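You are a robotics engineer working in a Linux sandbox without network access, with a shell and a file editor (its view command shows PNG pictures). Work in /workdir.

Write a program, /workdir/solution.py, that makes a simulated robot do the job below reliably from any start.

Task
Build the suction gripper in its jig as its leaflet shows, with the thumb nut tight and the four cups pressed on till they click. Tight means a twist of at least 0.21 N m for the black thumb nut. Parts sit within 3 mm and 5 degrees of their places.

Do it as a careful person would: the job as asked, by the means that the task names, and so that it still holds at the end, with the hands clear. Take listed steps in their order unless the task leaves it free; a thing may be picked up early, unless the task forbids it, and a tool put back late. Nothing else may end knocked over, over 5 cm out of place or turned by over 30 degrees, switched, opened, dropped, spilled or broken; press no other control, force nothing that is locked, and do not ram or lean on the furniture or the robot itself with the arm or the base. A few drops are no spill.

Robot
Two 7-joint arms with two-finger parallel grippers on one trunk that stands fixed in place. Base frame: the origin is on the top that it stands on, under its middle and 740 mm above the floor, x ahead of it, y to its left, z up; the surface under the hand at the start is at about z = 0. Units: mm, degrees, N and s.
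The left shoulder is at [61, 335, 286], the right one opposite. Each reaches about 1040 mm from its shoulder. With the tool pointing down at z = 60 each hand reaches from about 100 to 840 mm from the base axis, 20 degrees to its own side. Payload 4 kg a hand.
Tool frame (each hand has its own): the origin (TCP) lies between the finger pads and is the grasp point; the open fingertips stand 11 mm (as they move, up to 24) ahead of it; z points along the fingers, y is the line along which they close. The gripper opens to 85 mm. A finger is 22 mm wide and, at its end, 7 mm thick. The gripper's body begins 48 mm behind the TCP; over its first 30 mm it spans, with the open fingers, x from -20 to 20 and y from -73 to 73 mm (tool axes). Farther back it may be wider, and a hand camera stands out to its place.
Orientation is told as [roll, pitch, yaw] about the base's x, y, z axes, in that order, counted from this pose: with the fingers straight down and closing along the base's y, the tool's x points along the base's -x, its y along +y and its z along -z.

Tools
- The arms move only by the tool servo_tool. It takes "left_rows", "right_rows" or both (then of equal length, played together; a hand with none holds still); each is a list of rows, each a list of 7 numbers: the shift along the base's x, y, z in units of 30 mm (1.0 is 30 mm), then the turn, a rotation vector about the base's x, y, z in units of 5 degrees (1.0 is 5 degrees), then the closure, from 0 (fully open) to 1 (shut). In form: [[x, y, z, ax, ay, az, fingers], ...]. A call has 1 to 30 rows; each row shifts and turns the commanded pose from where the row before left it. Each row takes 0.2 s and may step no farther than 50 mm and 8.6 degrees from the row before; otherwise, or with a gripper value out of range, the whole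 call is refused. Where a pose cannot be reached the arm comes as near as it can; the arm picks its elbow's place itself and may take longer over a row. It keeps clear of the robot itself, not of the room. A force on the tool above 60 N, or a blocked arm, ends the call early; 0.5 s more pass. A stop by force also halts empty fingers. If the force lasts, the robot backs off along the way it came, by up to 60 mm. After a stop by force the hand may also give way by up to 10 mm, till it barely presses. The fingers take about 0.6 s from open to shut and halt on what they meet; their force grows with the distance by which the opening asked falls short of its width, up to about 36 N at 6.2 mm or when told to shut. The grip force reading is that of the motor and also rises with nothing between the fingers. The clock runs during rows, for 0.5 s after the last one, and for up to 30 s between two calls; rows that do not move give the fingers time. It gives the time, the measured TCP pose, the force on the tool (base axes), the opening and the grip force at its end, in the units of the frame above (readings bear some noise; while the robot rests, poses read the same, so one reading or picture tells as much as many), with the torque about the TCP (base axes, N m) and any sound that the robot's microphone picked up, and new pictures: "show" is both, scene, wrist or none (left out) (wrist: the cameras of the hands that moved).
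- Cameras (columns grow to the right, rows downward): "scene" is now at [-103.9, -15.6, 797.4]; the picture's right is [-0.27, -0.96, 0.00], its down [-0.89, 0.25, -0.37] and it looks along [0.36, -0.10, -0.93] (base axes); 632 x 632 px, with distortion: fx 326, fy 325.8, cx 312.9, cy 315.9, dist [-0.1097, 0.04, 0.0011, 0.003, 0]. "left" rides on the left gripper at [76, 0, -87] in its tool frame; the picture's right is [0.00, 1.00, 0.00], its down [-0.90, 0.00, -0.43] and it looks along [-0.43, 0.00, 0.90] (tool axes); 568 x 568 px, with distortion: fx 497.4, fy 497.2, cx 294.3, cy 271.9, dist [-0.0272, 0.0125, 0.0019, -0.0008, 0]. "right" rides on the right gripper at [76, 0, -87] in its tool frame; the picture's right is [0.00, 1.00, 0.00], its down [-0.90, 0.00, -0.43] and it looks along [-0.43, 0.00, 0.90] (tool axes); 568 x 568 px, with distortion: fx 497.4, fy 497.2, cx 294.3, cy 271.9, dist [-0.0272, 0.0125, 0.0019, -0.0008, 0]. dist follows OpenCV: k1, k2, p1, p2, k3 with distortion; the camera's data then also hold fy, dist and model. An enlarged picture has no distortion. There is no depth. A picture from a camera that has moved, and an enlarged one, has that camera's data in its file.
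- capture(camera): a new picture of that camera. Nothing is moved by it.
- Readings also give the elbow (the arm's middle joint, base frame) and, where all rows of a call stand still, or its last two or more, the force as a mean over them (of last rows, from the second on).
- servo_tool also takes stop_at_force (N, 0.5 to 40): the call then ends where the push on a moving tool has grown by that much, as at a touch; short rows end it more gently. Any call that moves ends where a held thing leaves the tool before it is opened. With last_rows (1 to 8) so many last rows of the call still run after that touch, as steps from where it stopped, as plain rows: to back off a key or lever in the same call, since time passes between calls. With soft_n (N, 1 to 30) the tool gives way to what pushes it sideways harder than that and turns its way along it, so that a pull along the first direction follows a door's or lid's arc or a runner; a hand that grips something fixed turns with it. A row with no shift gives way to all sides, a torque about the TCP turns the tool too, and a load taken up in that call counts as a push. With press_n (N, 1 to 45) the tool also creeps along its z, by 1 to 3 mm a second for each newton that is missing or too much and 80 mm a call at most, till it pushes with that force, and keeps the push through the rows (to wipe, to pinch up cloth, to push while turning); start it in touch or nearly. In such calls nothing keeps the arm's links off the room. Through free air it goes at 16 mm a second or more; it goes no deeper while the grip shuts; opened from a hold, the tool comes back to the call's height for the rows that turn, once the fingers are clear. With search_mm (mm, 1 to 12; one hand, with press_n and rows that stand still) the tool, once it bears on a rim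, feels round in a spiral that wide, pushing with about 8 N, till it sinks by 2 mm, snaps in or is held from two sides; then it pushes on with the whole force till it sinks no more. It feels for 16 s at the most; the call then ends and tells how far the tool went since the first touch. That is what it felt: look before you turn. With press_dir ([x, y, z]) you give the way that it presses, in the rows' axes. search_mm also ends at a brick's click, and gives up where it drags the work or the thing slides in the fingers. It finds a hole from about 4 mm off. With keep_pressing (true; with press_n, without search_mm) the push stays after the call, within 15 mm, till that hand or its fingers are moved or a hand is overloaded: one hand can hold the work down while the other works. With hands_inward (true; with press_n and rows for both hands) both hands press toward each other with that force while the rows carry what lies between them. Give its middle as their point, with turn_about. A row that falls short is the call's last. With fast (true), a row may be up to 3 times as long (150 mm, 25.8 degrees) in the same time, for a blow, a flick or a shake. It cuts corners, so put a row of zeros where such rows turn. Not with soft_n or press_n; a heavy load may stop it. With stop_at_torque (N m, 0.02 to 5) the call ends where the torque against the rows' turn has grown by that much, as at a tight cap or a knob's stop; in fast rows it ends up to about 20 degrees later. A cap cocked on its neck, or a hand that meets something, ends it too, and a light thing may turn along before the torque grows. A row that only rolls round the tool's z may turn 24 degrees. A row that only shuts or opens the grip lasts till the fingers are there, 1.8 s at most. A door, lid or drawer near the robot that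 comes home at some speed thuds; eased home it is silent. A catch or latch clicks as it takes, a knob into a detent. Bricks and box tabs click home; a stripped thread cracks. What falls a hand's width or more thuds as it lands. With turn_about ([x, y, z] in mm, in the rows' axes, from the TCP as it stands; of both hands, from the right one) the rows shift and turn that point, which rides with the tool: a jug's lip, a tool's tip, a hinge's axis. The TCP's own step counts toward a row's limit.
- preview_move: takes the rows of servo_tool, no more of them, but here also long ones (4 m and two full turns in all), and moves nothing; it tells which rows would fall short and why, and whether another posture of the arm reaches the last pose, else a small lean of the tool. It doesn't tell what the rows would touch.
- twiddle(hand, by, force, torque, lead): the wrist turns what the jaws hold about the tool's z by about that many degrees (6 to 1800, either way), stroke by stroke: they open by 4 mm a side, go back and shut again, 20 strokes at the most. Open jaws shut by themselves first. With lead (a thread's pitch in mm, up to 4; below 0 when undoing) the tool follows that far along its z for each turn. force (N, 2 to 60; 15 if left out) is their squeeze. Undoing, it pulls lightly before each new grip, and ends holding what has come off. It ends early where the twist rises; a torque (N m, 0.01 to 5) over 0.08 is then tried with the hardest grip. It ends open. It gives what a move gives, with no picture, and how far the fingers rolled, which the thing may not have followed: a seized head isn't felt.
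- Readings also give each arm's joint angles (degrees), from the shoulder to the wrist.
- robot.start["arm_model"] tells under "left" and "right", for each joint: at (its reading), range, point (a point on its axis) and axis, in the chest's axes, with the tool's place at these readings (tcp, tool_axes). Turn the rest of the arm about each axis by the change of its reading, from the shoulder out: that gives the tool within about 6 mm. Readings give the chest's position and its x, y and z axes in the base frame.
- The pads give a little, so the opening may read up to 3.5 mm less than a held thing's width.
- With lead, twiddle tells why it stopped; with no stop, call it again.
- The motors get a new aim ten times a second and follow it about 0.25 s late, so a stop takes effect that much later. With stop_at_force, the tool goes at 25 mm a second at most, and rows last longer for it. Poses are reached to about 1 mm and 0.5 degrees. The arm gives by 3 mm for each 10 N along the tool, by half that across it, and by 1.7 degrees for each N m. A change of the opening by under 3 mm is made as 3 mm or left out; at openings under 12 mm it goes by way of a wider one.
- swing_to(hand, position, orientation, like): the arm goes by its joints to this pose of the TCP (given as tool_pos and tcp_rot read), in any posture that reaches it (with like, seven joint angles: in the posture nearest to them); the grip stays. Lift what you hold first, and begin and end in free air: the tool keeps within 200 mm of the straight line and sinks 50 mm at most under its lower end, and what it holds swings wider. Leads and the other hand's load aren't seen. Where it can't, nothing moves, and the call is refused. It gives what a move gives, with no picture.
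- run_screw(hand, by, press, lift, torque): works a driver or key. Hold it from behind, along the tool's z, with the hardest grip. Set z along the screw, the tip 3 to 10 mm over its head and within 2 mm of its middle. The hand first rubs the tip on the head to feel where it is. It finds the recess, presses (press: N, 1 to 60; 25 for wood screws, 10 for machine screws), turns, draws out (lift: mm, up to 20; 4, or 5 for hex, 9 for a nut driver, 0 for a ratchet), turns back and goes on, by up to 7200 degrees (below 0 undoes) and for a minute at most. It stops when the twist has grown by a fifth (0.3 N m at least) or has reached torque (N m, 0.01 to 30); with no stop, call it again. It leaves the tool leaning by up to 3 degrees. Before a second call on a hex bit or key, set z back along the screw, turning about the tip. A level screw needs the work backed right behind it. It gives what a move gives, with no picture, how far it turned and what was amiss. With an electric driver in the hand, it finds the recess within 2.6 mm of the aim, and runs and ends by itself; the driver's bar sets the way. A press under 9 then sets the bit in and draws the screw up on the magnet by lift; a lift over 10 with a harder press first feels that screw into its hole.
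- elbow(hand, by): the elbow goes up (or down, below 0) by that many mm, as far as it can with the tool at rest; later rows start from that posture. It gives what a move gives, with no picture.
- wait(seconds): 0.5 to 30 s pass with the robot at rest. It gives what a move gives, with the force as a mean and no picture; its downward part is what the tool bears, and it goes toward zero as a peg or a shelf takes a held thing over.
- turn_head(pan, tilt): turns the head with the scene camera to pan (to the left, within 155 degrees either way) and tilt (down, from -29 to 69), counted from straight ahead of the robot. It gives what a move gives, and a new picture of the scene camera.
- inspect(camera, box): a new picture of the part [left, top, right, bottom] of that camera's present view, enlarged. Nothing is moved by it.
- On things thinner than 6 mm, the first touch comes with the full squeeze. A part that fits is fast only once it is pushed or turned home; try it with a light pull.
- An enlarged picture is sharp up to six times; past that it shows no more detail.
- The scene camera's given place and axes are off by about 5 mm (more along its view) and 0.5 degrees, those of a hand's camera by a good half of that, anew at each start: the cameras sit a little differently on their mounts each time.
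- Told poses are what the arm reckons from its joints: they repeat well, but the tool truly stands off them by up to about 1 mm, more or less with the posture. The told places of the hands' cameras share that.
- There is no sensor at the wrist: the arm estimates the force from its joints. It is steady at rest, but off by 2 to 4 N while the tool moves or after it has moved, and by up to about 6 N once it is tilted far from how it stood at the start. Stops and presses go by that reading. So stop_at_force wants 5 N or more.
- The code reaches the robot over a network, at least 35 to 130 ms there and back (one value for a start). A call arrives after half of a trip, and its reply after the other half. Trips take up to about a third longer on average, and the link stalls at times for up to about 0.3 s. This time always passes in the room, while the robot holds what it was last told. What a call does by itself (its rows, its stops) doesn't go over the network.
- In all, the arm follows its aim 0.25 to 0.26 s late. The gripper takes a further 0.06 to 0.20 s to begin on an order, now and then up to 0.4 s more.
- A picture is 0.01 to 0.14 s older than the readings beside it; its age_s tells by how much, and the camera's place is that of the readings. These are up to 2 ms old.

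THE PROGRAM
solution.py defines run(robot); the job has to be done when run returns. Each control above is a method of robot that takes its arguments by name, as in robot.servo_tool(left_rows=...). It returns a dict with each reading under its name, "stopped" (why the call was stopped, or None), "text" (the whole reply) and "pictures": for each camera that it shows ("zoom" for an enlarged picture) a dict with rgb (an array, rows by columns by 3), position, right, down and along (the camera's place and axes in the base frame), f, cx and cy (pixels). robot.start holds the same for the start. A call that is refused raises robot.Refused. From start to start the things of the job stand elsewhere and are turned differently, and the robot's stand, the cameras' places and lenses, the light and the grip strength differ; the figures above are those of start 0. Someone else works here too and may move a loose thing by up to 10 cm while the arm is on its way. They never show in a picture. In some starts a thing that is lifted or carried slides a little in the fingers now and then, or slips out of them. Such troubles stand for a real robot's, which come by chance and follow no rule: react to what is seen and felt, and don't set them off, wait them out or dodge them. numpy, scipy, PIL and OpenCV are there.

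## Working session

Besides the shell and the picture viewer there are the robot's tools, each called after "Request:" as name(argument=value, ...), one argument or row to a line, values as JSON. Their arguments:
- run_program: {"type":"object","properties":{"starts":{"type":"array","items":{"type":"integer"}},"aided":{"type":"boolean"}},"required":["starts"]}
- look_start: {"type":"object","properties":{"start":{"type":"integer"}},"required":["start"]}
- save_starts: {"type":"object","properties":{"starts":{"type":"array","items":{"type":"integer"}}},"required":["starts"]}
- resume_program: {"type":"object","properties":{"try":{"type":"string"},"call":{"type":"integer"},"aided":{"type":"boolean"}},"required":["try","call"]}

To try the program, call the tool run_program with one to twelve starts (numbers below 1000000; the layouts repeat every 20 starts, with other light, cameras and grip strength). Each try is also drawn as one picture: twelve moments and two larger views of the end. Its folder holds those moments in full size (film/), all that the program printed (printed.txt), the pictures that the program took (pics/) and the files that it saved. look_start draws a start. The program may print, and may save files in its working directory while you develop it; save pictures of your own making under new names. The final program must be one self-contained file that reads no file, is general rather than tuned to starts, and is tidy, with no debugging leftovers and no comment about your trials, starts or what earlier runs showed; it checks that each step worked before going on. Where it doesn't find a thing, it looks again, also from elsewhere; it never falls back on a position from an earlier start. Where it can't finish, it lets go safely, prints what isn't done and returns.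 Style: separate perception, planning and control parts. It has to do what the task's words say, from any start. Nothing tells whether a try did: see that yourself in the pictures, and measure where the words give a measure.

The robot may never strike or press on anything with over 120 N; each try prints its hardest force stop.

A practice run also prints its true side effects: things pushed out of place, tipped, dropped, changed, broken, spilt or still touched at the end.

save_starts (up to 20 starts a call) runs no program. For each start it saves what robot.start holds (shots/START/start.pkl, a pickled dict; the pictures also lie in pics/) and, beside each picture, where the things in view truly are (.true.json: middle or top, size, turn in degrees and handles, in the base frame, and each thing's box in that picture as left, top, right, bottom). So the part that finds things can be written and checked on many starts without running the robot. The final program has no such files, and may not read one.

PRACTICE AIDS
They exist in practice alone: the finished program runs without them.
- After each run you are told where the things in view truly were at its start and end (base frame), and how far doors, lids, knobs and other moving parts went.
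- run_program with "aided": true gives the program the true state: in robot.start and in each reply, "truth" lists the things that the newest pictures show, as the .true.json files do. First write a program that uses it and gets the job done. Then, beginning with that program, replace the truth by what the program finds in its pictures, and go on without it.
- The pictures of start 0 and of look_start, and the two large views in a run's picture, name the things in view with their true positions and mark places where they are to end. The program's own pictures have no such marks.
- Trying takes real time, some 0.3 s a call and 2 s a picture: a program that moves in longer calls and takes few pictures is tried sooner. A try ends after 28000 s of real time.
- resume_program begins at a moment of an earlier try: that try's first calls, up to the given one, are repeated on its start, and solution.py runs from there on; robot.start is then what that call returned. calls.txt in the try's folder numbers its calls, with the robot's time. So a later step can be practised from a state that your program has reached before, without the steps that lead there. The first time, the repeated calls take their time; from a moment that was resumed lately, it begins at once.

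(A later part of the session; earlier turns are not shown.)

```bash
cd /workdir && ls && cat build.sh && wc -l src/*.py && cat src/00_head.py src/10_shapes.py
```

```text
build.sh
dev
pics
runs
shots
solution.py
src
start0
#!/bin/sh
cd /workdir; cat src/*.py > solution.py; [ "$1" = final ] || cat dev/shim.py $1 >> solution.py; python3 -c "import solution" && wc -l solution.py; rm -rf __pycache__
  104 src/00_head.py
  249 src/10_shapes.py
  544 src/20_view.py
  602 src/30_plan.py
  221 src/40_arm.py
  426 src/50_job.py
 2146 total
"""Builds the suction gripper in its jig.

The file has five parts: geometry (poses and the shapes of the kit), perception
(pictures to poses), planning (grasps and paths), control (one arm) and the job.
Units are mm, degrees and N; a pose is a 4 x 4 matrix in the base frame.
"""
import copy
import heapq
import math
from collections import Counter
from dataclasses import dataclass, replace
from functools import cached_property
from itertools import chain, islice, product

import cv2
import numpy as np
from numpy.linalg import inv, norm
from scipy.ndimage import gaussian_filter1d, median_filter
from scipy.optimize import least_squares
from scipy.spatial import cKDTree
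from scipy.spatial.transform import Rotation

# =============================================================================
# Geometry
# =============================================================================

UP = np.array([0.0, 0.0, 1.0])


def shift(x=0.0, y=0.0, z=0.0):
    pose = np.eye(4)
    pose[:3, 3] = x, y, z
    return pose


def turn(x=0.0, y=0.0, z=0.0):
    """The pose of a rotation vector."""
    pose = np.eye(4)
    pose[:3, :3] = cv2.Rodrigues(np.radians([x, y, z]))[0]
    return pose


def twist(six):
    return shift(*six[:3]) @ turn(*six[3:])


def flat(x, y, yaw=0.0, z=0.0):
    return shift(x, y, z) @ turn(z=yaw)


def apply(pose, points):
    return np.asarray(points, float) @ pose[:3, :3].T + pose[:3, 3]


def rotation_vector(pose):
    return Rotation.from_matrix(pose[:3, :3]).as_rotvec(degrees=True)


def rigid(pose):
    """The nearest pose without stretch."""
    return shift(*pose[:3, 3]) @ turn(*rotation_vector(pose))


def heading(pose):
    """The yaw of a pose whose y axis is about level."""
    return math.degrees(math.atan2(-pose[0, 1], pose[1, 1]))


def angle_between(a, b):
    return math.degrees(math.atan2(norm(np.cross(a, b)), np.dot(a, b)))


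def tilt(pose):
    return angle_between(pose[:3, 2], UP)


def lean(tool):
    """How far a tool is from pointing straight down."""
    return 180.0 - tilt(tool)


def wrap(angle, period=360.0):
    return (angle + period / 2) % period - period / 2


def raised(pose, height):
    return shift(z=height) @ pose


def grid(*axes):
    return np.stack(np.meshgrid(*axes, indexing="ij"), -1).reshape(-1, len(axes))


def span(half, step):
    count = int(half / step)
    return np.arange(-count, count + 1) * step


TOOL_DOWN = turn(y=180.0)


def tool_pose(position, yaw=0.0, pitch=0.0):
    """A tool pose; at yaw 0 the camera is on the robot's side, a pitch over 0 lowers it."""
    return flat(position[0], position[1], yaw, position[2]) @ turn(y=-pitch) @ TOOL_DOWN


def outline_of(x0, y0, x1, y1, z):
    corners = [(x0, y0, z), (x1, y0, z), (x1, y1, z), (x0, y1, z)]
    return [(corners[i - 1], corners[i]) for i in range(4)]


def posts_of(x0, y0, x1, y1, z0, z1):
    return [((x, y, z0), (x, y, z1)) for x in (x0, x1) for y in (y0, y1)]


def line_points(a, b, step):
    """Points along a line, each with its direction."""
    a, b = np.array(a, float), np.array(b, float)
    count = max(1, round(norm(b - a) / step))
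    points = a + np.outer((np.arange(count) + 0.5) / count, b - a)
    return np.hstack([points, np.tile((b - a) / norm(b - a), (count, 1))])


def ring_points(x, y, z, radius, step):
    """Points round a level circle, each with its direction."""
    count = max(12, round(2 * np.pi * radius / step))
    angle = (np.arange(count) + 0.5) * 2 * np.pi / count
    cos, sin, level = np.cos(angle), np.sin(angle), np.zeros(count)
    return np.column_stack([x + radius * cos, y + radius * sin, z + level, -sin, cos, level])


class Shape:
    """A solid of boxes and turned bodies less bores, with the edges that pictures show of it.

    A box is (low corner, high corner), a turned body (x, y, [(radius, z), ...]), a bore
    (x, y, radius, floor) and a ring (x, y, z, radius).
    """

    SIGHT_STEPS = np.concatenate([np.arange(0.4, 4.0, 0.6), np.arange(4.0, 60.0, 2.5)])

    def __init__(self, boxes=(), turned=(), bores=(), lines=(), rings=(), step=1.5):
        self.boxes = [np.sort(np.array(box, float), axis=0) for box in boxes]
        self.turned = [(x, y, np.array(profile, float)) for x, y, profile in turned]
        self.bores, self.step = bores, step
        self.walls = [(x, y, low, high) for x, y, profile in self.turned
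                      for low, high in zip(profile, profile[1:]) if high[1] - low[1] > 2.5]
        self.creases = np.vstack([np.zeros((0, 6))] + [line_points(*l, step) for l in lines]
                                 + [ring_points(*r, step) for r in rings])
        self.pieces = [grid(*box.T) for box in self.boxes]
        self.pieces += [np.vstack([ring_points(x, y, z, r, 3.0)[:, :3] for r, z in pair])
                        for x, y, profile in self.turned for pair in zip(profile, profile[1:])]
        corners = np.vstack(self.pieces)
        self.low, self.high = corners.min(0), corners.max(0)
        self.middle = (self.low + self.high) / 2

    def contains(self, points, margin=0.1):
        x, y, z = np.moveaxis(points, -1, 0)
        inside = np.zeros(x.shape, bool)
        for low, high in self.boxes:
            inside |= np.all((points > low + margin) & (points < high - margin), -1)
        for cx, cy, profile in self.turned:
            radius = np.interp(z, profile[:, 1], profile[:, 0]) - margin
            inside |= ((z > profile[0, 1] + margin) & (z < profile[-1, 1] - margin)
                       & (np.hypot(x - cx, y - cy) < radius))
        for cx, cy, radius, floor in self.bores:
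            inside &= (np.hypot(x - cx, y - cy) > radius + margin) | (z < floor - margin)
        return inside

    def in_sight(self, points, eye, margin=0.1):
        """Which points the shape doesn't hide from an eye."""
        sight = (eye - points) / norm(eye - points, axis=1, keepdims=True)
        rays = points[:, None] + sight[:, None] * self.SIGHT_STEPS[:, None]
        return ~self.contains(rays, margin).any(1)

    def edges(self, eye):
        """The edge points seen from an eye in the shape's frame, and their directions."""
        found = [self.creases]
        for x, y, (r0, z0), (r1, z1) in self.walls:
            radius_at_eye = r0 + (r1 - r0) * (eye[2] - z0) / (z1 - z0)
            cosine = radius_at_eye / max(math.hypot(eye[0] - x, eye[1] - y), 1e-6)
            if abs(cosine) < 0.98:
                for side in (-1, 1):
                    angle = math.atan2(eye[1] - y, eye[0] - x) + side * math.acos(cosine)
                    cos, sin = math.cos(angle), math.sin(angle)
                    found.append(line_points((x + r0 * cos, y + r0 * sin, z0),
                                             (x + r1 * cos, y + r1 * sin, z1), self.step))
        found = np.vstack(found)
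        found = found[self.in_sight(found[:, :3], eye)]
        return found[:, :3], found[:, 3:]

    @cached_property
    def skin(self):
        """Points spread over the surface."""
        found = []
        for low, high in self.boxes:
            axes = [np.linspace(a, b, int((b - a) / 5) + 2) for a, b in zip(low, high)]
            points = grid(*axes)
            found.append(points[np.any(np.isclose(points, low) | np.isclose(points, high), 1)])
        for x, y, profile in self.turned:
            for low, high in zip(profile, profile[1:]):
                for radius, z in np.linspace(low, high, int(norm(high - low) / 5) + 2):
                    found.append(ring_points(x, y, z, radius, 5.0)[:, :3])
        return np.vstack(found)


RING_PLACES = [(66.0, 0.0), (-66.0, 0.0), (0.0, 50.0), (0.0, -50.0)]
CORNERS = [(1, 1), (1, -1), (-1, 1), (-1, -1)]


def jig_shape():
    outer, inner, plate, frame, ring = (33.04, 26.06), (28.63, 21.58), 10.0, 16.3, 18.1
    boxes = [((-90, -72, 0), (90, 72, plate))]
    for side in (-1, 1):
        boxes.append(((-outer[0], side * inner[1], 0), (outer[0], side * outer[1], frame)))
        boxes.append(((side * inner[0], -outer[1], 0), (side * outer[0], outer[1], frame)))
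    lines = outline_of(-89.64, -71.7, 89.64, 71.7, 8.6)
    for x, y in (outer, inner):
        lines += outline_of(-x, -y, x, y, plate) + outline_of(-x, -y, x, y, frame)
    circles = [(ring, 14.46), (plate, 14.46), (ring, 11.3), (16.5, 10.4), (plate, 10.4)]
    rings = [(x, y, z, radius) for x, y in RING_PLACES for z, radius in circles]
    rings += [(77.93 * i, 59.97 * j, 12.0, 3.76) for i, j in CORNERS]
    bores = [(x, y, radius, floor) for x, y in RING_PLACES for radius, floor in ((10.4, plate), (11.3, 16.5))]
    turned = [(x, y, [(14.46, plate - 1), (14.46, ring)]) for x, y in RING_PLACES]
    return Shape(boxes, turned, bores, lines, rings, step=2.5)


def hub_shape():
    x, y, body, top = 27.75, 20.75, 22.0, 28.0
    blocks = [(12.1 * i, 12.2 * j, x * i, y * j) for i, j in CORNERS]
    boxes = [((-x, -y, 0), (x, y, body))] + [((a, b, 0), (c, d, top)) for a, b, c, d in blocks]
    lines = outline_of(-x, -y, x, y, 0) + posts_of(-x, -y, x, y, 0, top)
    lines += [line for block in blocks for line in outline_of(*block, top)]
    for side in (-1, 1):
        lines.append(((-12.1, side * y, body), (12.1, side * y, body)))
        lines.append(((side * x, -12.2, body), (side * x, 12.2, body)))
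    stud = [(4.0, body), (4.0, 59.8), (3.0, 61.0)]
    return Shape(boxes, [(0, 0, stud)], lines=lines, rings=[(0, 0, 61.0, 3.0)])


def arm_shape(half_length, hole_place, notch_up):
    x, y, top, notch = half_length - 0.13, 10.86, 14.0, 11.55
    web = (0.0, 6.85) if notch_up else (7.15, top)
    whole, cut, floor = (0.0, top, web[1]) if notch_up else (top, 0.0, web[0])
    boxes = [((side * notch, -y, 0), (side * x, y, top)) for side in (-1, 1)]
    boxes.append(((-x, -y, web[0]), (x, y, web[1])))
    lines = (outline_of(notch, -y, x, y, cut) + outline_of(-x, -y, -notch, y, cut)
             + outline_of(-x, -y, x, y, whole) + outline_of(-notch, -y, notch, y, floor)
             + posts_of(-x, -y, x, y, 0, top) + posts_of(-notch, -y, notch, y, floor, cut))
    rings = [(side * hole_place, 0, z, 7.0) for side in (-1, 1) for z in (0, top)]
    rings += [(0, 0, z, 5.0) for z in web]
    bores = [(-hole_place, 0, 7.0, -1), (hole_place, 0, 7.0, -1), (0, 0, 5.0, -1)]
    return Shape(boxes, (), bores, lines, rings, step=2.0)


def round_shape(profile, circles, bores=()):
    return Shape(turned=[(0, 0, profile)], bores=[(0, 0, *bore) for bore in bores],
                 rings=[(0, 0, z, radius) for radius, z in circles], step=1.0)


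def holder_shape():
    profile = [(9.93, 0), (9.93, 21.3), (6.04, 21.31), (6.04, 43), (4.02, 46)]
    return round_shape(profile, [profile[0], profile[1], profile[3], profile[4], (1.93, 46)])


def disc_shape():
    profile = [(17, 0), (17, 8.55), (16.55, 9)]
    return round_shape(profile, [(17, 0.3), (16.8, 8.8), (4.9, 8.7), (4.9, 0.3)], [(4.9, -1)])


def nut_shape():
    profile = [(10, 0), (10, 4), (13.35, 4.01), (13.35, 13.7), (13.1, 14)]
    circles = [profile[0], (13.2, 4.01), profile[4], (4.3, 14), (4.3, 0)]
    return round_shape(profile, circles, [(4.3, -1)])


def cup_shape():
    profile = [(10.55, 0), (10.55, 10), (15.03, 14.4), (11.1, 17.5), (15.45, 21.4),
               (11.1, 23.9), (15.9, 30)]
    hollow = [(5.0, 24.4), (9.0, 25.8), (12.0, 27.4), (14.3, 29.2)]
    return round_shape(profile, profile[::2] + [(1.92, 24.5)], hollow)


def finger_reach(width):
    """How far the fingertips stand ahead of the TCP at this opening."""
    return 24.3 - 57 * (1 - math.sqrt(1 - ((width / 2 - 5.5) / 57) ** 2))


def hand_boxes(width):
    """The fingers, the gripper's body and the camera, as boxes in the tool's frame."""
    tip, pad = finger_reach(width), width / 2
    boxes = [((-20, -50, -80), (20, 50, -48)), ((-46, -46, -360), (46, 46, -75)),
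             ((40, -46, -125), (100, 46, -70))]
    for side in (-1, 1):
        boxes += [((-11, side * pad, tip - 7), (11, side * (pad + 7), tip)),
                  ((-11, side * pad, tip - 38), (11, side * (pad + 13), tip - 7)),
                  ((-20, side * pad, -70), (20, side * (pad + 31), tip - 36))]
    return [np.sort(np.array(box, float), axis=0) for box in boxes]


HAND_CAMERA = (76.0, 0.0, -87.0)
MAST = grid((-60, 70), (-55, 55), (0, 300))


@dataclass(frozen=True, eq=False)
class Kind:
    """What is known of a thing beforehand."""
    name: str
    shape: Shape
    colour: str
    girth: float            # half the width of its outline
    least_score: float      # a fit that scores less is something else
    yaw_step: float = 0.0   # the step of a search through its yaw; 0 for round things


JIG = Kind("jig", jig_shape(), "pale", 72.0, 0.5, 3.0)
HUB = Kind("hub", hub_shape(), "pale", 22.0, 0.4, 6.0)
HOLDER = Kind("cup holder", holder_shape(), "brass", 10.0, 0.42)
LONG_ARM = Kind("long blue arm", arm_shape(79.0, 66.0, True), "blue", 12.0, 0.5, 3.0)
SHORT_ARM = Kind("short black arm", arm_shape(63.0, 50.0, False), "dark", 12.0, 0.5, 3.0)
DISC = Kind("clamp disc", disc_shape(), "pale", 16.0, 0.5)
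NUT = Kind("thumb nut", nut_shape(), "dark", 14.0, 0.6)
CUP = Kind("suction cup", cup_shape(), "red", 16.0, 0.55)
BARS = (LONG_ARM, SHORT_ARM)


@dataclass(eq=False)
class Thing:
    kind: Kind
    pose: np.ndarray
    score: float = 0.0

    @property
    def middle(self):
        return apply(self.pose, self.kind.shape.middle)

    @property
    def skin(self):
        return apply(self.pose, self.kind.shape.skin)

    @property
    def bottom(self):
        return self.skin[:, 2].min()

    @property
    def top(self):
        return self.skin[:, 2].max()

    def moved(self, motion):
        return Thing(self.kind, motion @ self.pose, self.score)

    def share_within(self, other, margin):
        """The share of its surface that lies deeper than margin inside another thing."""
        return other.kind.shape.contains(apply(inv(other.pose), self.skin), margin).mean()
```

```bash
cd /workdir && cat src/20_view.py
```

```text
# =============================================================================
# Perception
# =============================================================================

BENCH_X, BENCH_Y = (0.0, 620.0), (-620.0, 620.0)
SEARCH_RADIUS = 75.0    # round a place that a hand's camera examines
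LEAST_GUESS, LEAST_AGAIN, LEAST_IN_HAND = 0.2, 0.3, 0.31
LEAST_LOCATED, SURELY_LOCATED = 0.48, 0.78


def blurred(image, sigma):
    return cv2.GaussianBlur(image.astype(np.float32), (0, 0), sigma)


def sampled(image, pixels):
    """The image's values at an array of pixels of three axes."""
    pixels = pixels.astype(np.float32)
    return cv2.remap(image, pixels[..., 0], pixels[..., 1], cv2.INTER_LINEAR,
                     borderMode=cv2.BORDER_REPLICATE)


def round_kernel(radius):
    size = 2 * max(1, round(radius)) + 1
    return cv2.getStructuringElement(cv2.MORPH_ELLIPSE, (size, size))


class View:
    """A picture without distortion, its camera's pose, and a mask of what is hidden in it."""

    def __init__(self, rgb, pose, focal, centre):
        self.rgb, self.pose, self.focal, self.centre = rgb, pose, focal, np.array(centre, float)
        self.hidden = np.zeros(rgb.shape[:2], bool)
        self.blockers = []

    @classmethod
    def of(cls, picture, correction=np.eye(4)):
        pose = np.eye(4)
        pose[:3] = np.column_stack([picture[key] for key in ("right", "down", "along", "position")])
        return cls(picture["rgb"], rigid(pose) @ correction, picture["f"], (picture["cx"], picture["cy"]))

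    def bare(self, offset=np.eye(4)):
        """The same picture with nothing masked, from a camera that is moved by offset."""
        return View(self.rgb, offset @ self.pose, self.focal, self.centre)

    def shrunk(self, factor):
        size = [round(n * factor) for n in self.rgb.shape[1::-1]]
        factor = size[0] / self.rgb.shape[1]
        small = View(cv2.resize(self.rgb, size, interpolation=cv2.INTER_AREA), self.pose,
                     self.focal * factor, (self.centre + 0.5) * factor - 0.5)
        small.hidden = cv2.resize(self.hidden.astype(np.uint8), size) > 0
        return small

    @property
    def eye(self):
        return self.pose[:3, 3]

    def pixels_of(self, in_camera):
        return self.focal * in_camera[..., :2] / np.maximum(in_camera[..., 2:], 1.0) + self.centre

    def project(self, points):
        return self.pixels_of(apply(inv(self.pose), points))

    def point_at(self, pixels, height):
        """Where the sight through each pixel meets a level plane."""
        level = (np.asarray(pixels, float) - self.centre) / self.focal
        sight = level @ self.pose[:3, :2].T + self.pose[:3, 2]
        return self.eye + sight * (height - self.eye[2]) / np.minimum(sight[..., 2:], -1e-3)

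    def scale_at(self, point):
        """Pixels to the mm."""
        return self.focal / max(apply(inv(self.pose), point)[2], 1.0)

    def looked_up(self, mask, pixels):
        """The mask's value at each pixel; false outside the picture."""
        pixels = np.rint(pixels).astype(int)
        inside = np.clip(pixels, 2, np.array(mask.shape[::-1]) - 3)
        return mask[inside[..., 1], inside[..., 0]] & np.all(inside == pixels, -1)

    def shows(self, pixels):
        return self.looked_up(~self.hidden, pixels)

    def silhouette(self, pieces, pose):
        mask = np.zeros(self.hidden.shape, np.uint8)
        for piece in pieces:
            pixels = np.clip(self.project(apply(pose, piece)), -20000, 20000)
            cv2.fillConvexPoly(mask, cv2.convexHull(np.rint(pixels * 8).astype(np.int32)), 1, shift=3)
        return mask

    def hiding(self, pieces, pose, margin=3):
        """The same view with a body's outline masked."""
        other = copy.copy(self)
        other.hidden = self.hidden | (cv2.dilate(self.silhouette(pieces, pose), round_kernel(margin)) > 0)
        return other

    def without(self, things, margin=3):
        view = self
        for thing in things:
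            view = view.hiding(thing.kind.shape.pieces, thing.pose, margin)
        return view

    def among(self, things):
        """The same view, knowing that these things hide what lies behind them."""
        other = copy.copy(self)
        other.blockers = things
        return other

    @cached_property
    def tones(self):
        """The picture on a scale on which its grain is about even."""
        return blurred(20 * np.sqrt(self.rgb + 8.0), 0.6)

    @cached_property
    def edge_field(self):
        """At each pixel twice the angle of the edge there, as a vector as long as it is clear."""
        image = blurred(self.tones, 0.7)
        dx, dy = (cv2.Sobel(image, cv2.CV_32F, *order, scale=1 / 8) for order in ((1, 0), (0, 1)))
        xx, yy, xy = (blurred(product.sum(2), 0.7) for product in (dx * dx, dy * dy, dx * dy))
        grain = 6 * np.median(xx + yy) + 8
        return np.dstack([yy - xx, -2 * xy]) / (xx + yy + grain)[..., None]

    @cached_property
    def colours(self):
        """Masks of the kit's colours, judged against the blue of the bench around."""
        light = np.log(blurred(self.rgb, 1.0) + 6)
        warmth = light[..., 0] - light[..., 2]
        green = light[..., 1] - (light[..., 0] + light[..., 2]) / 2
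        counts, steps = np.histogram(warmth[np.abs(green) < 0.12], np.arange(-0.7, -0.08, 0.02))
        usual = steps[counts.argmax()] + 0.01
        bench = (np.abs(warmth - usual) < 0.08) & (np.abs(green) < 0.12)
        reach = self.rgb.shape[0] / 20
        weight = blurred(bench, reach) + 1e-3

        def over_bench(channel):
            mean = channel[bench].mean() if bench.any() else 0.0
            return channel - mean - blurred((channel - mean) * bench, reach) / weight

        warmth, green, level = over_bench(warmth), over_bench(green), over_bench(light.mean(2))
        plain = (np.abs(green) < 0.12) & (warmth > -0.1) & (warmth < 0.6)
        masks = {"red": (warmth > 0.7) & (green < -0.14),
                 "brass": (warmth > 0.6) & (green > 0.08),
                 "blue": warmth < -0.45,
                 "dark": plain & (level < -0.25) & ((warmth > 0.1) | (level < -0.7)),
                 "pale": plain & (level > -0.45) & ((warmth > 0.11) | (level > 0.3))}
        masks["any"] = (np.any(list(masks.values()), 0) | (warmth > 0.2) | (np.abs(green) > 0.15))
        return masks

    def edges_of(self, shape, pose):
        """A shape's edge points in sight: in its own frame, as pixels, and their pixel normals."""
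        points, directions = shape.edges(apply(inv(pose), self.eye))
        for other in self.blockers:
            free = other.kind.shape.in_sight(apply(inv(other.pose) @ pose, points),
                                             apply(inv(other.pose), self.eye), -0.5)
            points, directions = points[free], directions[free]
        pixels = self.project(apply(pose, points))
        along = self.project(apply(pose, points + 0.01 * directions)) - pixels
        along /= norm(along, axis=1, keepdims=True) + 1e-12
        return points, pixels, np.column_stack([along[:, 1], -along[:, 0]])


def doubled(normals):
    """Edge directions in the form of the edge field."""
    x, y = normals.T
    return np.column_stack([y * y - x * x, -2 * x * y])


def nearest_edges(view, pixels, normals, reach):
    """For each pixel the step along its normal to the likeliest edge, and that edge's strength."""
    steps = np.arange(-reach - 3, reach + 3.01, 0.5)
    line = pixels[:, None] + steps[:, None] * normals[:, None]
    beside = np.column_stack([-normals[:, 1], normals[:, 0]])[:, None]
    profile = np.mean([sampled(view.tones, line + side * beside) for side in range(-2, 3)], 0)
    slope = 2 * norm(gaussian_filter1d(profile, 1.5, axis=1, order=1), axis=2)
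    is_peak = (slope >= np.roll(slope, 1, 1)) & (slope > np.roll(slope, -1, 1)) & (np.abs(steps) <= reach)
    merit = np.sqrt(np.maximum(slope - 2, 0)) * is_peak * np.exp(-0.5 * (steps / (0.6 * reach)) ** 2)
    rows, best = np.arange(len(pixels)), merit.argmax(1).clip(1, len(steps) - 2)
    before, at, after = (slope[rows, best + k] for k in (-1, 0, 1))
    fraction = 0.25 * (before - after) / np.minimum(before - 2 * at + after, -1e-6)
    return steps[best] + fraction, np.where(merit[rows, best] > 0, at, 0.0)


def fit_edges(views, shape, placed, spread, reaches):
    """The parameters at which a shape's edges lie on those of the pictures.

    placed(parameters) gives the shape's pose for each view; spread is how far each
    parameter is expected to stray from 0, and reaches the search widths in pixels.
    """
    spread = np.array(spread, float)
    scaled = np.zeros(len(spread))
    for reach in reaches:
        matches = []
        for index, (view, pose) in enumerate(zip(views, placed(scaled * spread))):
            points, pixels, normals = view.edges_of(shape, pose)
            seen = view.shows(pixels)
            if seen.any():
                points, pixels, normals = points[seen], pixels[seen], normals[seen]
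                steps, strength = nearest_edges(view, pixels, normals, reach)
                matches.append((index, points, pixels + steps[:, None] * normals, normals,
                                np.minimum(strength / 12, 1.0)))
        if not matches:
            break

        def misfit(trial):
            poses = placed(trial * spread)
            return np.concatenate([((views[i].project(apply(poses[i], points)) - goal) * normals).sum(1)
                                   for i, points, goal, normals, _ in matches])

        error = misfit(scaled)
        slopes = np.column_stack([(misfit(scaled + 1e-4 * unit) - error) / 1e-4
                                  for unit in np.eye(len(spread))])
        trust = np.concatenate([match[4] for match in matches])
        step = np.zeros(len(spread))
        for attempt in range(6):
            tolerance = reach * (0.25 if attempt else 0.6)
            weighted = slopes.T * trust / (1 + ((error + slopes @ step) / tolerance) ** 2) / 10
            step = -np.linalg.solve(weighted @ slopes + np.eye(len(spread)), weighted @ error + scaled)
        scaled += step
    return scaled * spread


def edge_support(view, shape, pose):
    """How well the picture bears out a shape's edges, from 0 to 1; hidden ones count a little."""
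    _, pixels, normals = view.edges_of(shape, pose)
    seen = view.shows(pixels)
    if not seen.any():
        return 0.0
    agreement = (sampled(view.edge_field, pixels[None, seen])[0] * doubled(normals[seen])).sum()
    return float(agreement / max(seen.sum(), 0.5 * len(seen)))


ON_BENCH = (8.0, 8.0, 0.0, 0.0, 0.0, 8.0)
ANYHOW = (6.0, 6.0, 6.0, 12.0, 12.0, 12.0)


def refined(views, thing, spread=ON_BENCH, reach=2.5, axes=np.eye(4)):
    """The thing with its pose fitted to the pictures.

    It may shift along and turn about the given axes by about spread; reach is in mm.
    """
    shape, frame = thing.kind.shape, axes.copy()
    frame[:3, 3] = thing.middle
    inside = inv(frame) @ thing.pose
    widest = max(reach * views[0].scale_at(thing.middle), 3.0)
    reaches = [widest, *np.geomspace(widest, 2.0, 5), 2.0]
    change = fit_edges(views, shape, lambda six: [frame @ twist(six) @ inside] * len(views), spread, reaches)
    pose = frame @ twist(change) @ inside
    return Thing(thing.kind, pose, np.mean([edge_support(view, shape, pose) for view in views]))


def colour_shares(view, thing):
    """The share of a thing's outline that has its colour, and that share of a band around it."""
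    body = view.silhouette(thing.kind.shape.pieces, thing.pose)
    scale = view.scale_at(thing.middle)
    band = cv2.dilate(body, round_kernel(5 * scale)) > cv2.dilate(body, round_kernel(2 * scale))
    regions = (body > 0) & ~view.hidden, band & ~view.hidden
    return [view.colours[thing.kind.colour][region].sum() / (region.sum() + 1) for region in regions]


def best_first(things):
    return sorted(things, key=lambda thing: -thing.score)


class Matcher:
    """Compares things of one kind with a coarse copy of a view, at many shifts at once.

    The edges and the colour of known things don't count.
    """

    def __init__(self, view, kind, place, known=()):
        scale = view.scale_at(place)
        self.view = coarse = view.shrunk(1.1 / scale) if scale > 1.5 else view
        explained = coarse.hidden.astype(np.uint8)
        for thing in known:
            _, pixels, normals = coarse.among(known).edges_of(thing.kind.shape, thing.pose)
            strokes = pixels[:, None] + np.array([[[-1.5], [1.5]]]) * normals[:, None, ::-1] * (-1, 1)
            cv2.polylines(explained, list(np.rint(strokes.clip(-9999, 9999)).astype(np.int32)), False, 1, 2)
        alike = coarse.without([thing for thing in known if thing.kind.colour == kind.colour], 1)
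        self.layers = np.dstack([coarse.edge_field * (explained == 0)[..., None],
                                 coarse.colours[kind.colour] & ~alike.hidden]).astype(np.float32)

    def likeness(self, thing, offsets):
        """How like the picture the thing is, when shifted by each of the offsets."""
        view, shape, scale = self.view, thing.kind.shape, self.view.scale_at(thing.middle)
        _, pixels, normals = view.edges_of(shape, thing.pose)
        middle = view.project(thing.middle)
        steps = np.rint(view.project(thing.middle + offsets) - middle).astype(int)
        play, near = np.abs(steps).max(), np.abs(pixels - middle).max(1) < len(self.layers)
        if max(play, np.abs(middle).max() / 2) > len(self.layers) or not near.any():
            return np.zeros(len(offsets))
        pixels, normals = pixels[near], normals[near]
        half = int(np.abs(pixels - middle).max() + 5 * scale + 2)
        corner = np.rint(middle).astype(int) - half
        patch = View(np.zeros((2 * half + 1, 2 * half + 1, 3)), view.pose, view.focal, view.centre - corner)
        body = patch.silhouette(shape.pieces, thing.pose)
        band = cv2.dilate(body, round_kernel(4 * scale)) - body
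        edges = np.zeros(body.shape + (2,), np.float32)
        columns, rows = (np.rint(pixels).astype(int) - corner).T
        np.add.at(edges, (rows, columns), doubled(normals) / len(pixels))
        template = np.dstack([blurred(edges, 0.8), 0.5 * (body / body.sum() - band / band.sum())])
        window = cv2.warpAffine(self.layers, np.column_stack([np.eye(2), play - corner]),
                                (len(body) + 2 * play,) * 2, flags=cv2.INTER_NEAREST)
        scores = cv2.matchTemplate(window, template.astype(np.float32), cv2.TM_CCORR)
        return scores[steps[:, 1] + play, steps[:, 0] + play]


def slid_to_match(matchers, thing, offsets):
    """The thing, shifted by that offset at which the pictures are most like it."""
    scores = np.mean([matcher.likeness(thing, offsets) for matcher in matchers], 0)
    best = np.argmax(scores - 1e-6 * norm(offsets, axis=1))
    return Thing(thing.kind, shift(*offsets[best]) @ thing.pose, scores[best])


def level_offsets(radius):
    return grid(span(radius, 0.9), span(radius, 0.9), [0.0])


def found_near(view, kind, poses, radius, known=()):
    """The best fit of a kind within radius of any of these poses, on their level."""
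    matchers, offsets = [Matcher(view, kind, apply(poses[0], kind.shape.middle), known)], level_offsets(radius)
    rough = best_first(slid_to_match(matchers, Thing(kind, pose), offsets) for pose in poses)[0]
    best = refined([view.among(known)], rough)
    inside, around = colour_shares(view.without([other for other in known if other.kind is not JIG]), best)
    on_its_colour = kind.colour == JIG.colour and best.bottom > 5
    best.score = best.score if on_its_colour else (2 * best.score + inside - around) / 3
    return best


def found_again(view, thing, others, play):
    """A known thing as a new picture shows it, or None if it isn't within play of its place."""
    kind, middle = thing.kind, thing.middle
    step = kind.yaw_step or (10.0 if 10 < tilt(thing.pose) < 170 else 0.0)
    poses = [shift(*middle) @ turn(z=yaw) @ shift(*-middle) @ thing.pose
             for yaw in (span(2 * step, step) if step else [0])]
    near = [other for other in others if other.kind is JIG or norm(other.middle - middle) < 130]
    seen = found_near(view, kind, poses, 2 * play, near)
    least_score = kind.least_score if tilt(thing.pose) < 1 and thing.bottom < 1 else LEAST_AGAIN
    return seen if seen.score > least_score and norm(seen.middle - middle) < play else None


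def in_all_attitudes(kind, place):
    """A part with its middle at a place, in the attitudes that it may have after a fall."""
    if kind in BARS:
        leans = list(product((0, 45, 90, 180, 270, 315), (0, 17))) + [(0, 35), (180, 35)]
    elif kind is HUB:
        leans = [(0, 0)] + [lean for angle in (22, 50, 90) for lean in ((angle, 0), (0, angle))]
        leans += [(90, 22), (90, -22), (90, 68), (90, 112), (112, 0), (0, 112), (18, 18), (18, -18)]
    else:
        leans = [(0, angle) for angle in (0, 22, 45, 68, 90, 112, 135, 158, 180) if angle < 100 or kind is not DISC]
    things = []
    for roll, pitch in leans:
        count = 200 / kind.yaw_step if kind.yaw_step else 24 * math.sin(math.radians(pitch))
        for yaw in np.linspace(0, 360, max(round(count), 1), endpoint=False):
            attitude = turn(z=yaw) @ turn(y=pitch) @ turn(x=roll)
            things.append(Thing(kind, shift(*place) @ attitude @ shift(*-kind.shape.middle)))
    return things


def unlike(things, count):
    """The best few things that differ clearly in place or attitude."""
    kept = []
    for thing in best_first(things):
        axes = [0, 2] if thing.kind.yaw_step else [2]
        if len(kept) < count and all(norm(thing.middle - other.middle) > 10
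                                     or norm((thing.pose - other.pose)[:3, axes]) > 0.6 for other in kept):
            kept.append(thing)
    return kept


def guesses_round(view, kind, place, known):
    """Rough poses in which one picture may show a part near a place, likeliest first."""
    matchers, offsets = [Matcher(view, kind, place, known)], level_offsets(SEARCH_RADIUS)
    guesses = unlike([slid_to_match(matchers, thing, offsets) for thing in in_all_attitudes(kind, place)], 8)
    return [guess for guess in guesses if guess.score > LEAST_GUESS]


def can_lie(thing, known):
    """Whether a thing rests on the bench or on something known, and is in the place of neither."""
    is_borne = thing.bottom < 4.0
    for other in known:
        is_twin = other.kind is thing.kind and norm(other.middle - thing.middle) < 6
        swallows = other.share_within(thing, 2.0) > (0.4 if thing.kind is CUP else 0.03)    # a cup takes a pin
        if is_twin or swallows or thing.share_within(other, 2.0) > 0.03:
            return False
        is_borne |= thing.share_within(other, -4.0) + other.share_within(thing, -4.0) > 0
    return is_borne and thing.bottom > -3.0


def located(views, guesses, known):
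    """The part that several views show at or near one of the guesses, or None."""
    kind = guesses[0].kind
    matchers = [Matcher(view, kind, guesses[0].middle, known) for view in views]
    views = [view.among(known) for view in views]

    def fitted(guess):
        thing = refined(views, refined(views, guess, ANYHOW, 4.0), ANYHOW, 2.0)
        coloured = max(colour_shares(view, thing)[0] for view in views) > 0.35
        thing.score *= coloured and can_lie(thing, known)
        return thing

    def at_its_depth(guess):
        sight = (views[0].eye - guess.middle) / (views[0].eye - guess.middle)[2]
        steps = grid(span(3.0, 1.0), span(3.0, 1.0), np.arange(-4.0, 65.0, 1.5) - guess.bottom)
        return slid_to_match(matchers, guess, steps * (1, 1, 0) + steps[:, 2:] * sight)

    rough = [at_its_depth(guess) for guess in guesses]
    fits = best_first(map(fitted, rough))
    if fits[0].score > SURELY_LOCATED:
        return fits[0]
    place = (fits if fits[0].score > LEAST_LOCATED else best_first(rough))[0].middle
    offsets = grid(span(12.0, 1.0), span(12.0, 1.0), span(12.0, 2.0))
    closer = unlike([slid_to_match(matchers, thing, offsets) for thing in in_all_attitudes(kind, place)], 6)
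    best = best_first(fits + [fitted(guess) for guess in closer])[0]
    return best if best.score > LEAST_LOCATED else None


def colour_spots(view, kind):
    """The places where a patch of the kind's colour has about its width, likeliest first."""
    scale = view.scale_at(view.point_at(np.array(view.hidden.shape[::-1]) / 2, 0.0))
    mask = cv2.medianBlur((view.colours[kind.colour] & ~view.hidden).astype(np.uint8), 3)
    if kind.colour != "brass":
        mask = cv2.morphologyEx(mask, cv2.MORPH_CLOSE, round_kernel((4 + kind.girth / 8) * scale))
    depth = blurred(cv2.distanceTransform(mask, cv2.DIST_L2, 5), 1.0)
    rows, columns = np.nonzero((depth >= cv2.dilate(depth, np.ones((7, 7)))) & (depth > 2))
    places = view.point_at(np.column_stack([columns, rows]), kind.shape.middle[2])
    girths = depth[rows, columns] / [view.scale_at(place) for place in places]
    oddness = np.abs(np.log(girths / kind.girth))
    spots = []
    for index in np.argsort(oddness):
        if oddness[index] < 0.6 and all(norm(places[index] - spot) > 25 for spot in spots):
            spots.append(places[index])
    return spots


def on_bench(place):
    return BENCH_X[0] < place[0] < BENCH_X[1] and BENCH_Y[0] < place[1] < BENCH_Y[1]


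def found_anywhere(view, kind, count):
    """Up to count upright things of a kind in the picture, best first."""
    yaws = np.arange(0, 180, kind.yaw_step or 180)
    radius = 40 if kind in BARS else 0.2 * kind.girth + 15
    found = []
    for spot in filter(on_bench, colour_spots(view, kind)):
        if sum(thing.score > kind.least_score + 0.15 for thing in found) >= count:
            break
        thing = found_near(view, kind, [flat(spot[0], spot[1], yaw) for yaw in yaws], radius)
        if thing.score > kind.least_score:
            found = distinct(found + [thing])
    return found[:count]


def distinct(things):
    """The things, best first, without those that overlap a better one."""
    kept = []
    for thing in best_first(things):
        if all(thing.share_within(other, -1.0) < 0.1 for other in kept):
            kept.append(thing)
    return kept


def camera_correction(views, jig):
    """How a hand camera truly sits and where the jig is, from pictures of the jig from several sides."""
    def placed(values):
        pose = jig.pose @ twist(values[6:])
        return [view.pose @ inv(twist(values[:6])) @ inv(view.pose) @ pose for view in views]

    spread = [3.0] * 3 + [0.3] * 3 + [10.0, 10.0, 0.0, 0.15, 0.15, 3.0]
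    values = fit_edges(views, JIG.shape, placed, spread, [18, 14, 10, 7, 5, 4, 3, 2.5, 2])
    support = min(edge_support(view, JIG.shape, pose) for view, pose in zip(views, placed(values)))
    return twist(values[:6]), Thing(JIG, jig.pose @ flat(*values[6:8], values[11]), support)


def is_same(known, seen):
    """Whether the head, which tells only upright things and those roughly, sees a known thing."""
    return (known.kind is seen.kind and tilt(known.pose) < 5 and norm(known.middle - seen.middle) < 10
            and (not known.kind.yaw_step or abs(wrap(heading(known.pose) - heading(seen.pose), 180)) < 10))


def is_in_place(views, expected, others):
    seen = refined([view.among(others) for view in views], expected, (1.5, 1.5, 2.0, 2.0, 2.0, 2.0))
    return seen.score > 0.35 and norm(seen.middle - expected.middle) < 3.0 and tilt(seen.pose) < 5.0


def clutter_in(view):
    """Points on whatever else stands on the bench: low things, and boards that lean back."""
    step = 5.0
    xs, ys = np.arange(BENCH_X[0], BENCH_X[1] + 100, step), np.arange(*BENCH_Y, step)
    cells = grid(xs, ys, [0.0]).reshape(len(xs), len(ys), 3)
    foreign = view.colours["any"] & ~view.hidden
    taken = view.looked_up(foreign, view.project(cells)).astype(np.uint8)
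    taken = cv2.morphologyEx(taken, cv2.MORPH_OPEN, np.ones((4, 4)))
    _, labels, sizes, _ = cv2.connectedComponentsWithStats(taken)
    is_board = (sizes[labels, cv2.CC_STAT_AREA] * step ** 2 > 120 ** 2) & (taken > 0)
    points = [np.zeros((0, 3))]
    standing = cells[(taken > 0) & ~is_board]
    for height in np.arange(5, 60, 10):
        standing = standing[view.looked_up(foreign, view.project(standing + height * UP))]
        points.append(standing + height * UP)
    columns = np.flatnonzero(is_board.any(0))
    if len(columns):
        feet = cells[median_filter(is_board.argmax(0)[columns], 15, mode="nearest"), columns]
        points += [feet + height * np.array([0.5, 0.0, 1.0]) for height in np.arange(0, 280, 8)]
    return np.vstack(points)


def unseen_in(views):
    """Places on the bench, 10 mm apart, that none of the views shows."""
    places = grid(np.arange(*BENCH_X, 10.0), np.arange(*BENCH_Y, 10.0), [5.0])
    return places[~np.any([view.shows(view.project(places)) for view in views], 0)]


def things_in(views, wanted):
    """The things that the views show, up to the count that is wanted of each kind."""
    things = []
    for kind, count in wanted.items():
        found = []
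        for view in views:
            if sum(thing.score > kind.least_score + 0.2 for thing in found) < count:
                found = distinct(found + found_anywhere(view.without(things, 4), kind, count))[:count]
        things += found
    return things


STEADY_IN_HAND = (1.0, 0.4, 0.3, 0.1, 0.1, 0.5)
SLID_IN_HAND = (3.5, 0.4, 3.5, 0.3, 5.0, 0.5)


def fitted_in_hand(view, tool, load, opening):
    """A held thing's pose in the tool's frame; it is taken as slid only where that fits clearly better."""
    squeeze = np.diag([1.0, min((opening + 1.5) / 32, 1.0) if load.kind is CUP else 1.0, 1.0, 1.0])
    pad = finger_reach(opening) - 6.0

    def fitted(x, z, swing, spread, reach):
        slide = shift(x, 0.0, z + pad) @ turn(y=swing) @ shift(z=-pad)
        thing = refined([view], load.moved(tool @ squeeze @ slide), spread, reach, tool)
        return Thing(load.kind, rigid(inv(tool @ squeeze) @ thing.pose), thing.score)

    steady = fitted(0, 0, 0, STEADY_IN_HAND, 3.0)
    slides = [(0, 0), (0, 6), (0, -6), (6, 0), (-6, 0)]
    swings = (0, -12, 12, -25, 25, -45, 45) if steady.score < 0.4 else (0,)
    slid = best_first(fitted(*slide, swing, SLID_IN_HAND, 4.0) for slide, swing in product(slides, swings))[0]
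    has_moved = norm(slid.skin - load.skin, axis=1).max() > 2.5
    return slid if has_moved and slid.score > steady.score + 0.08 else steady
```

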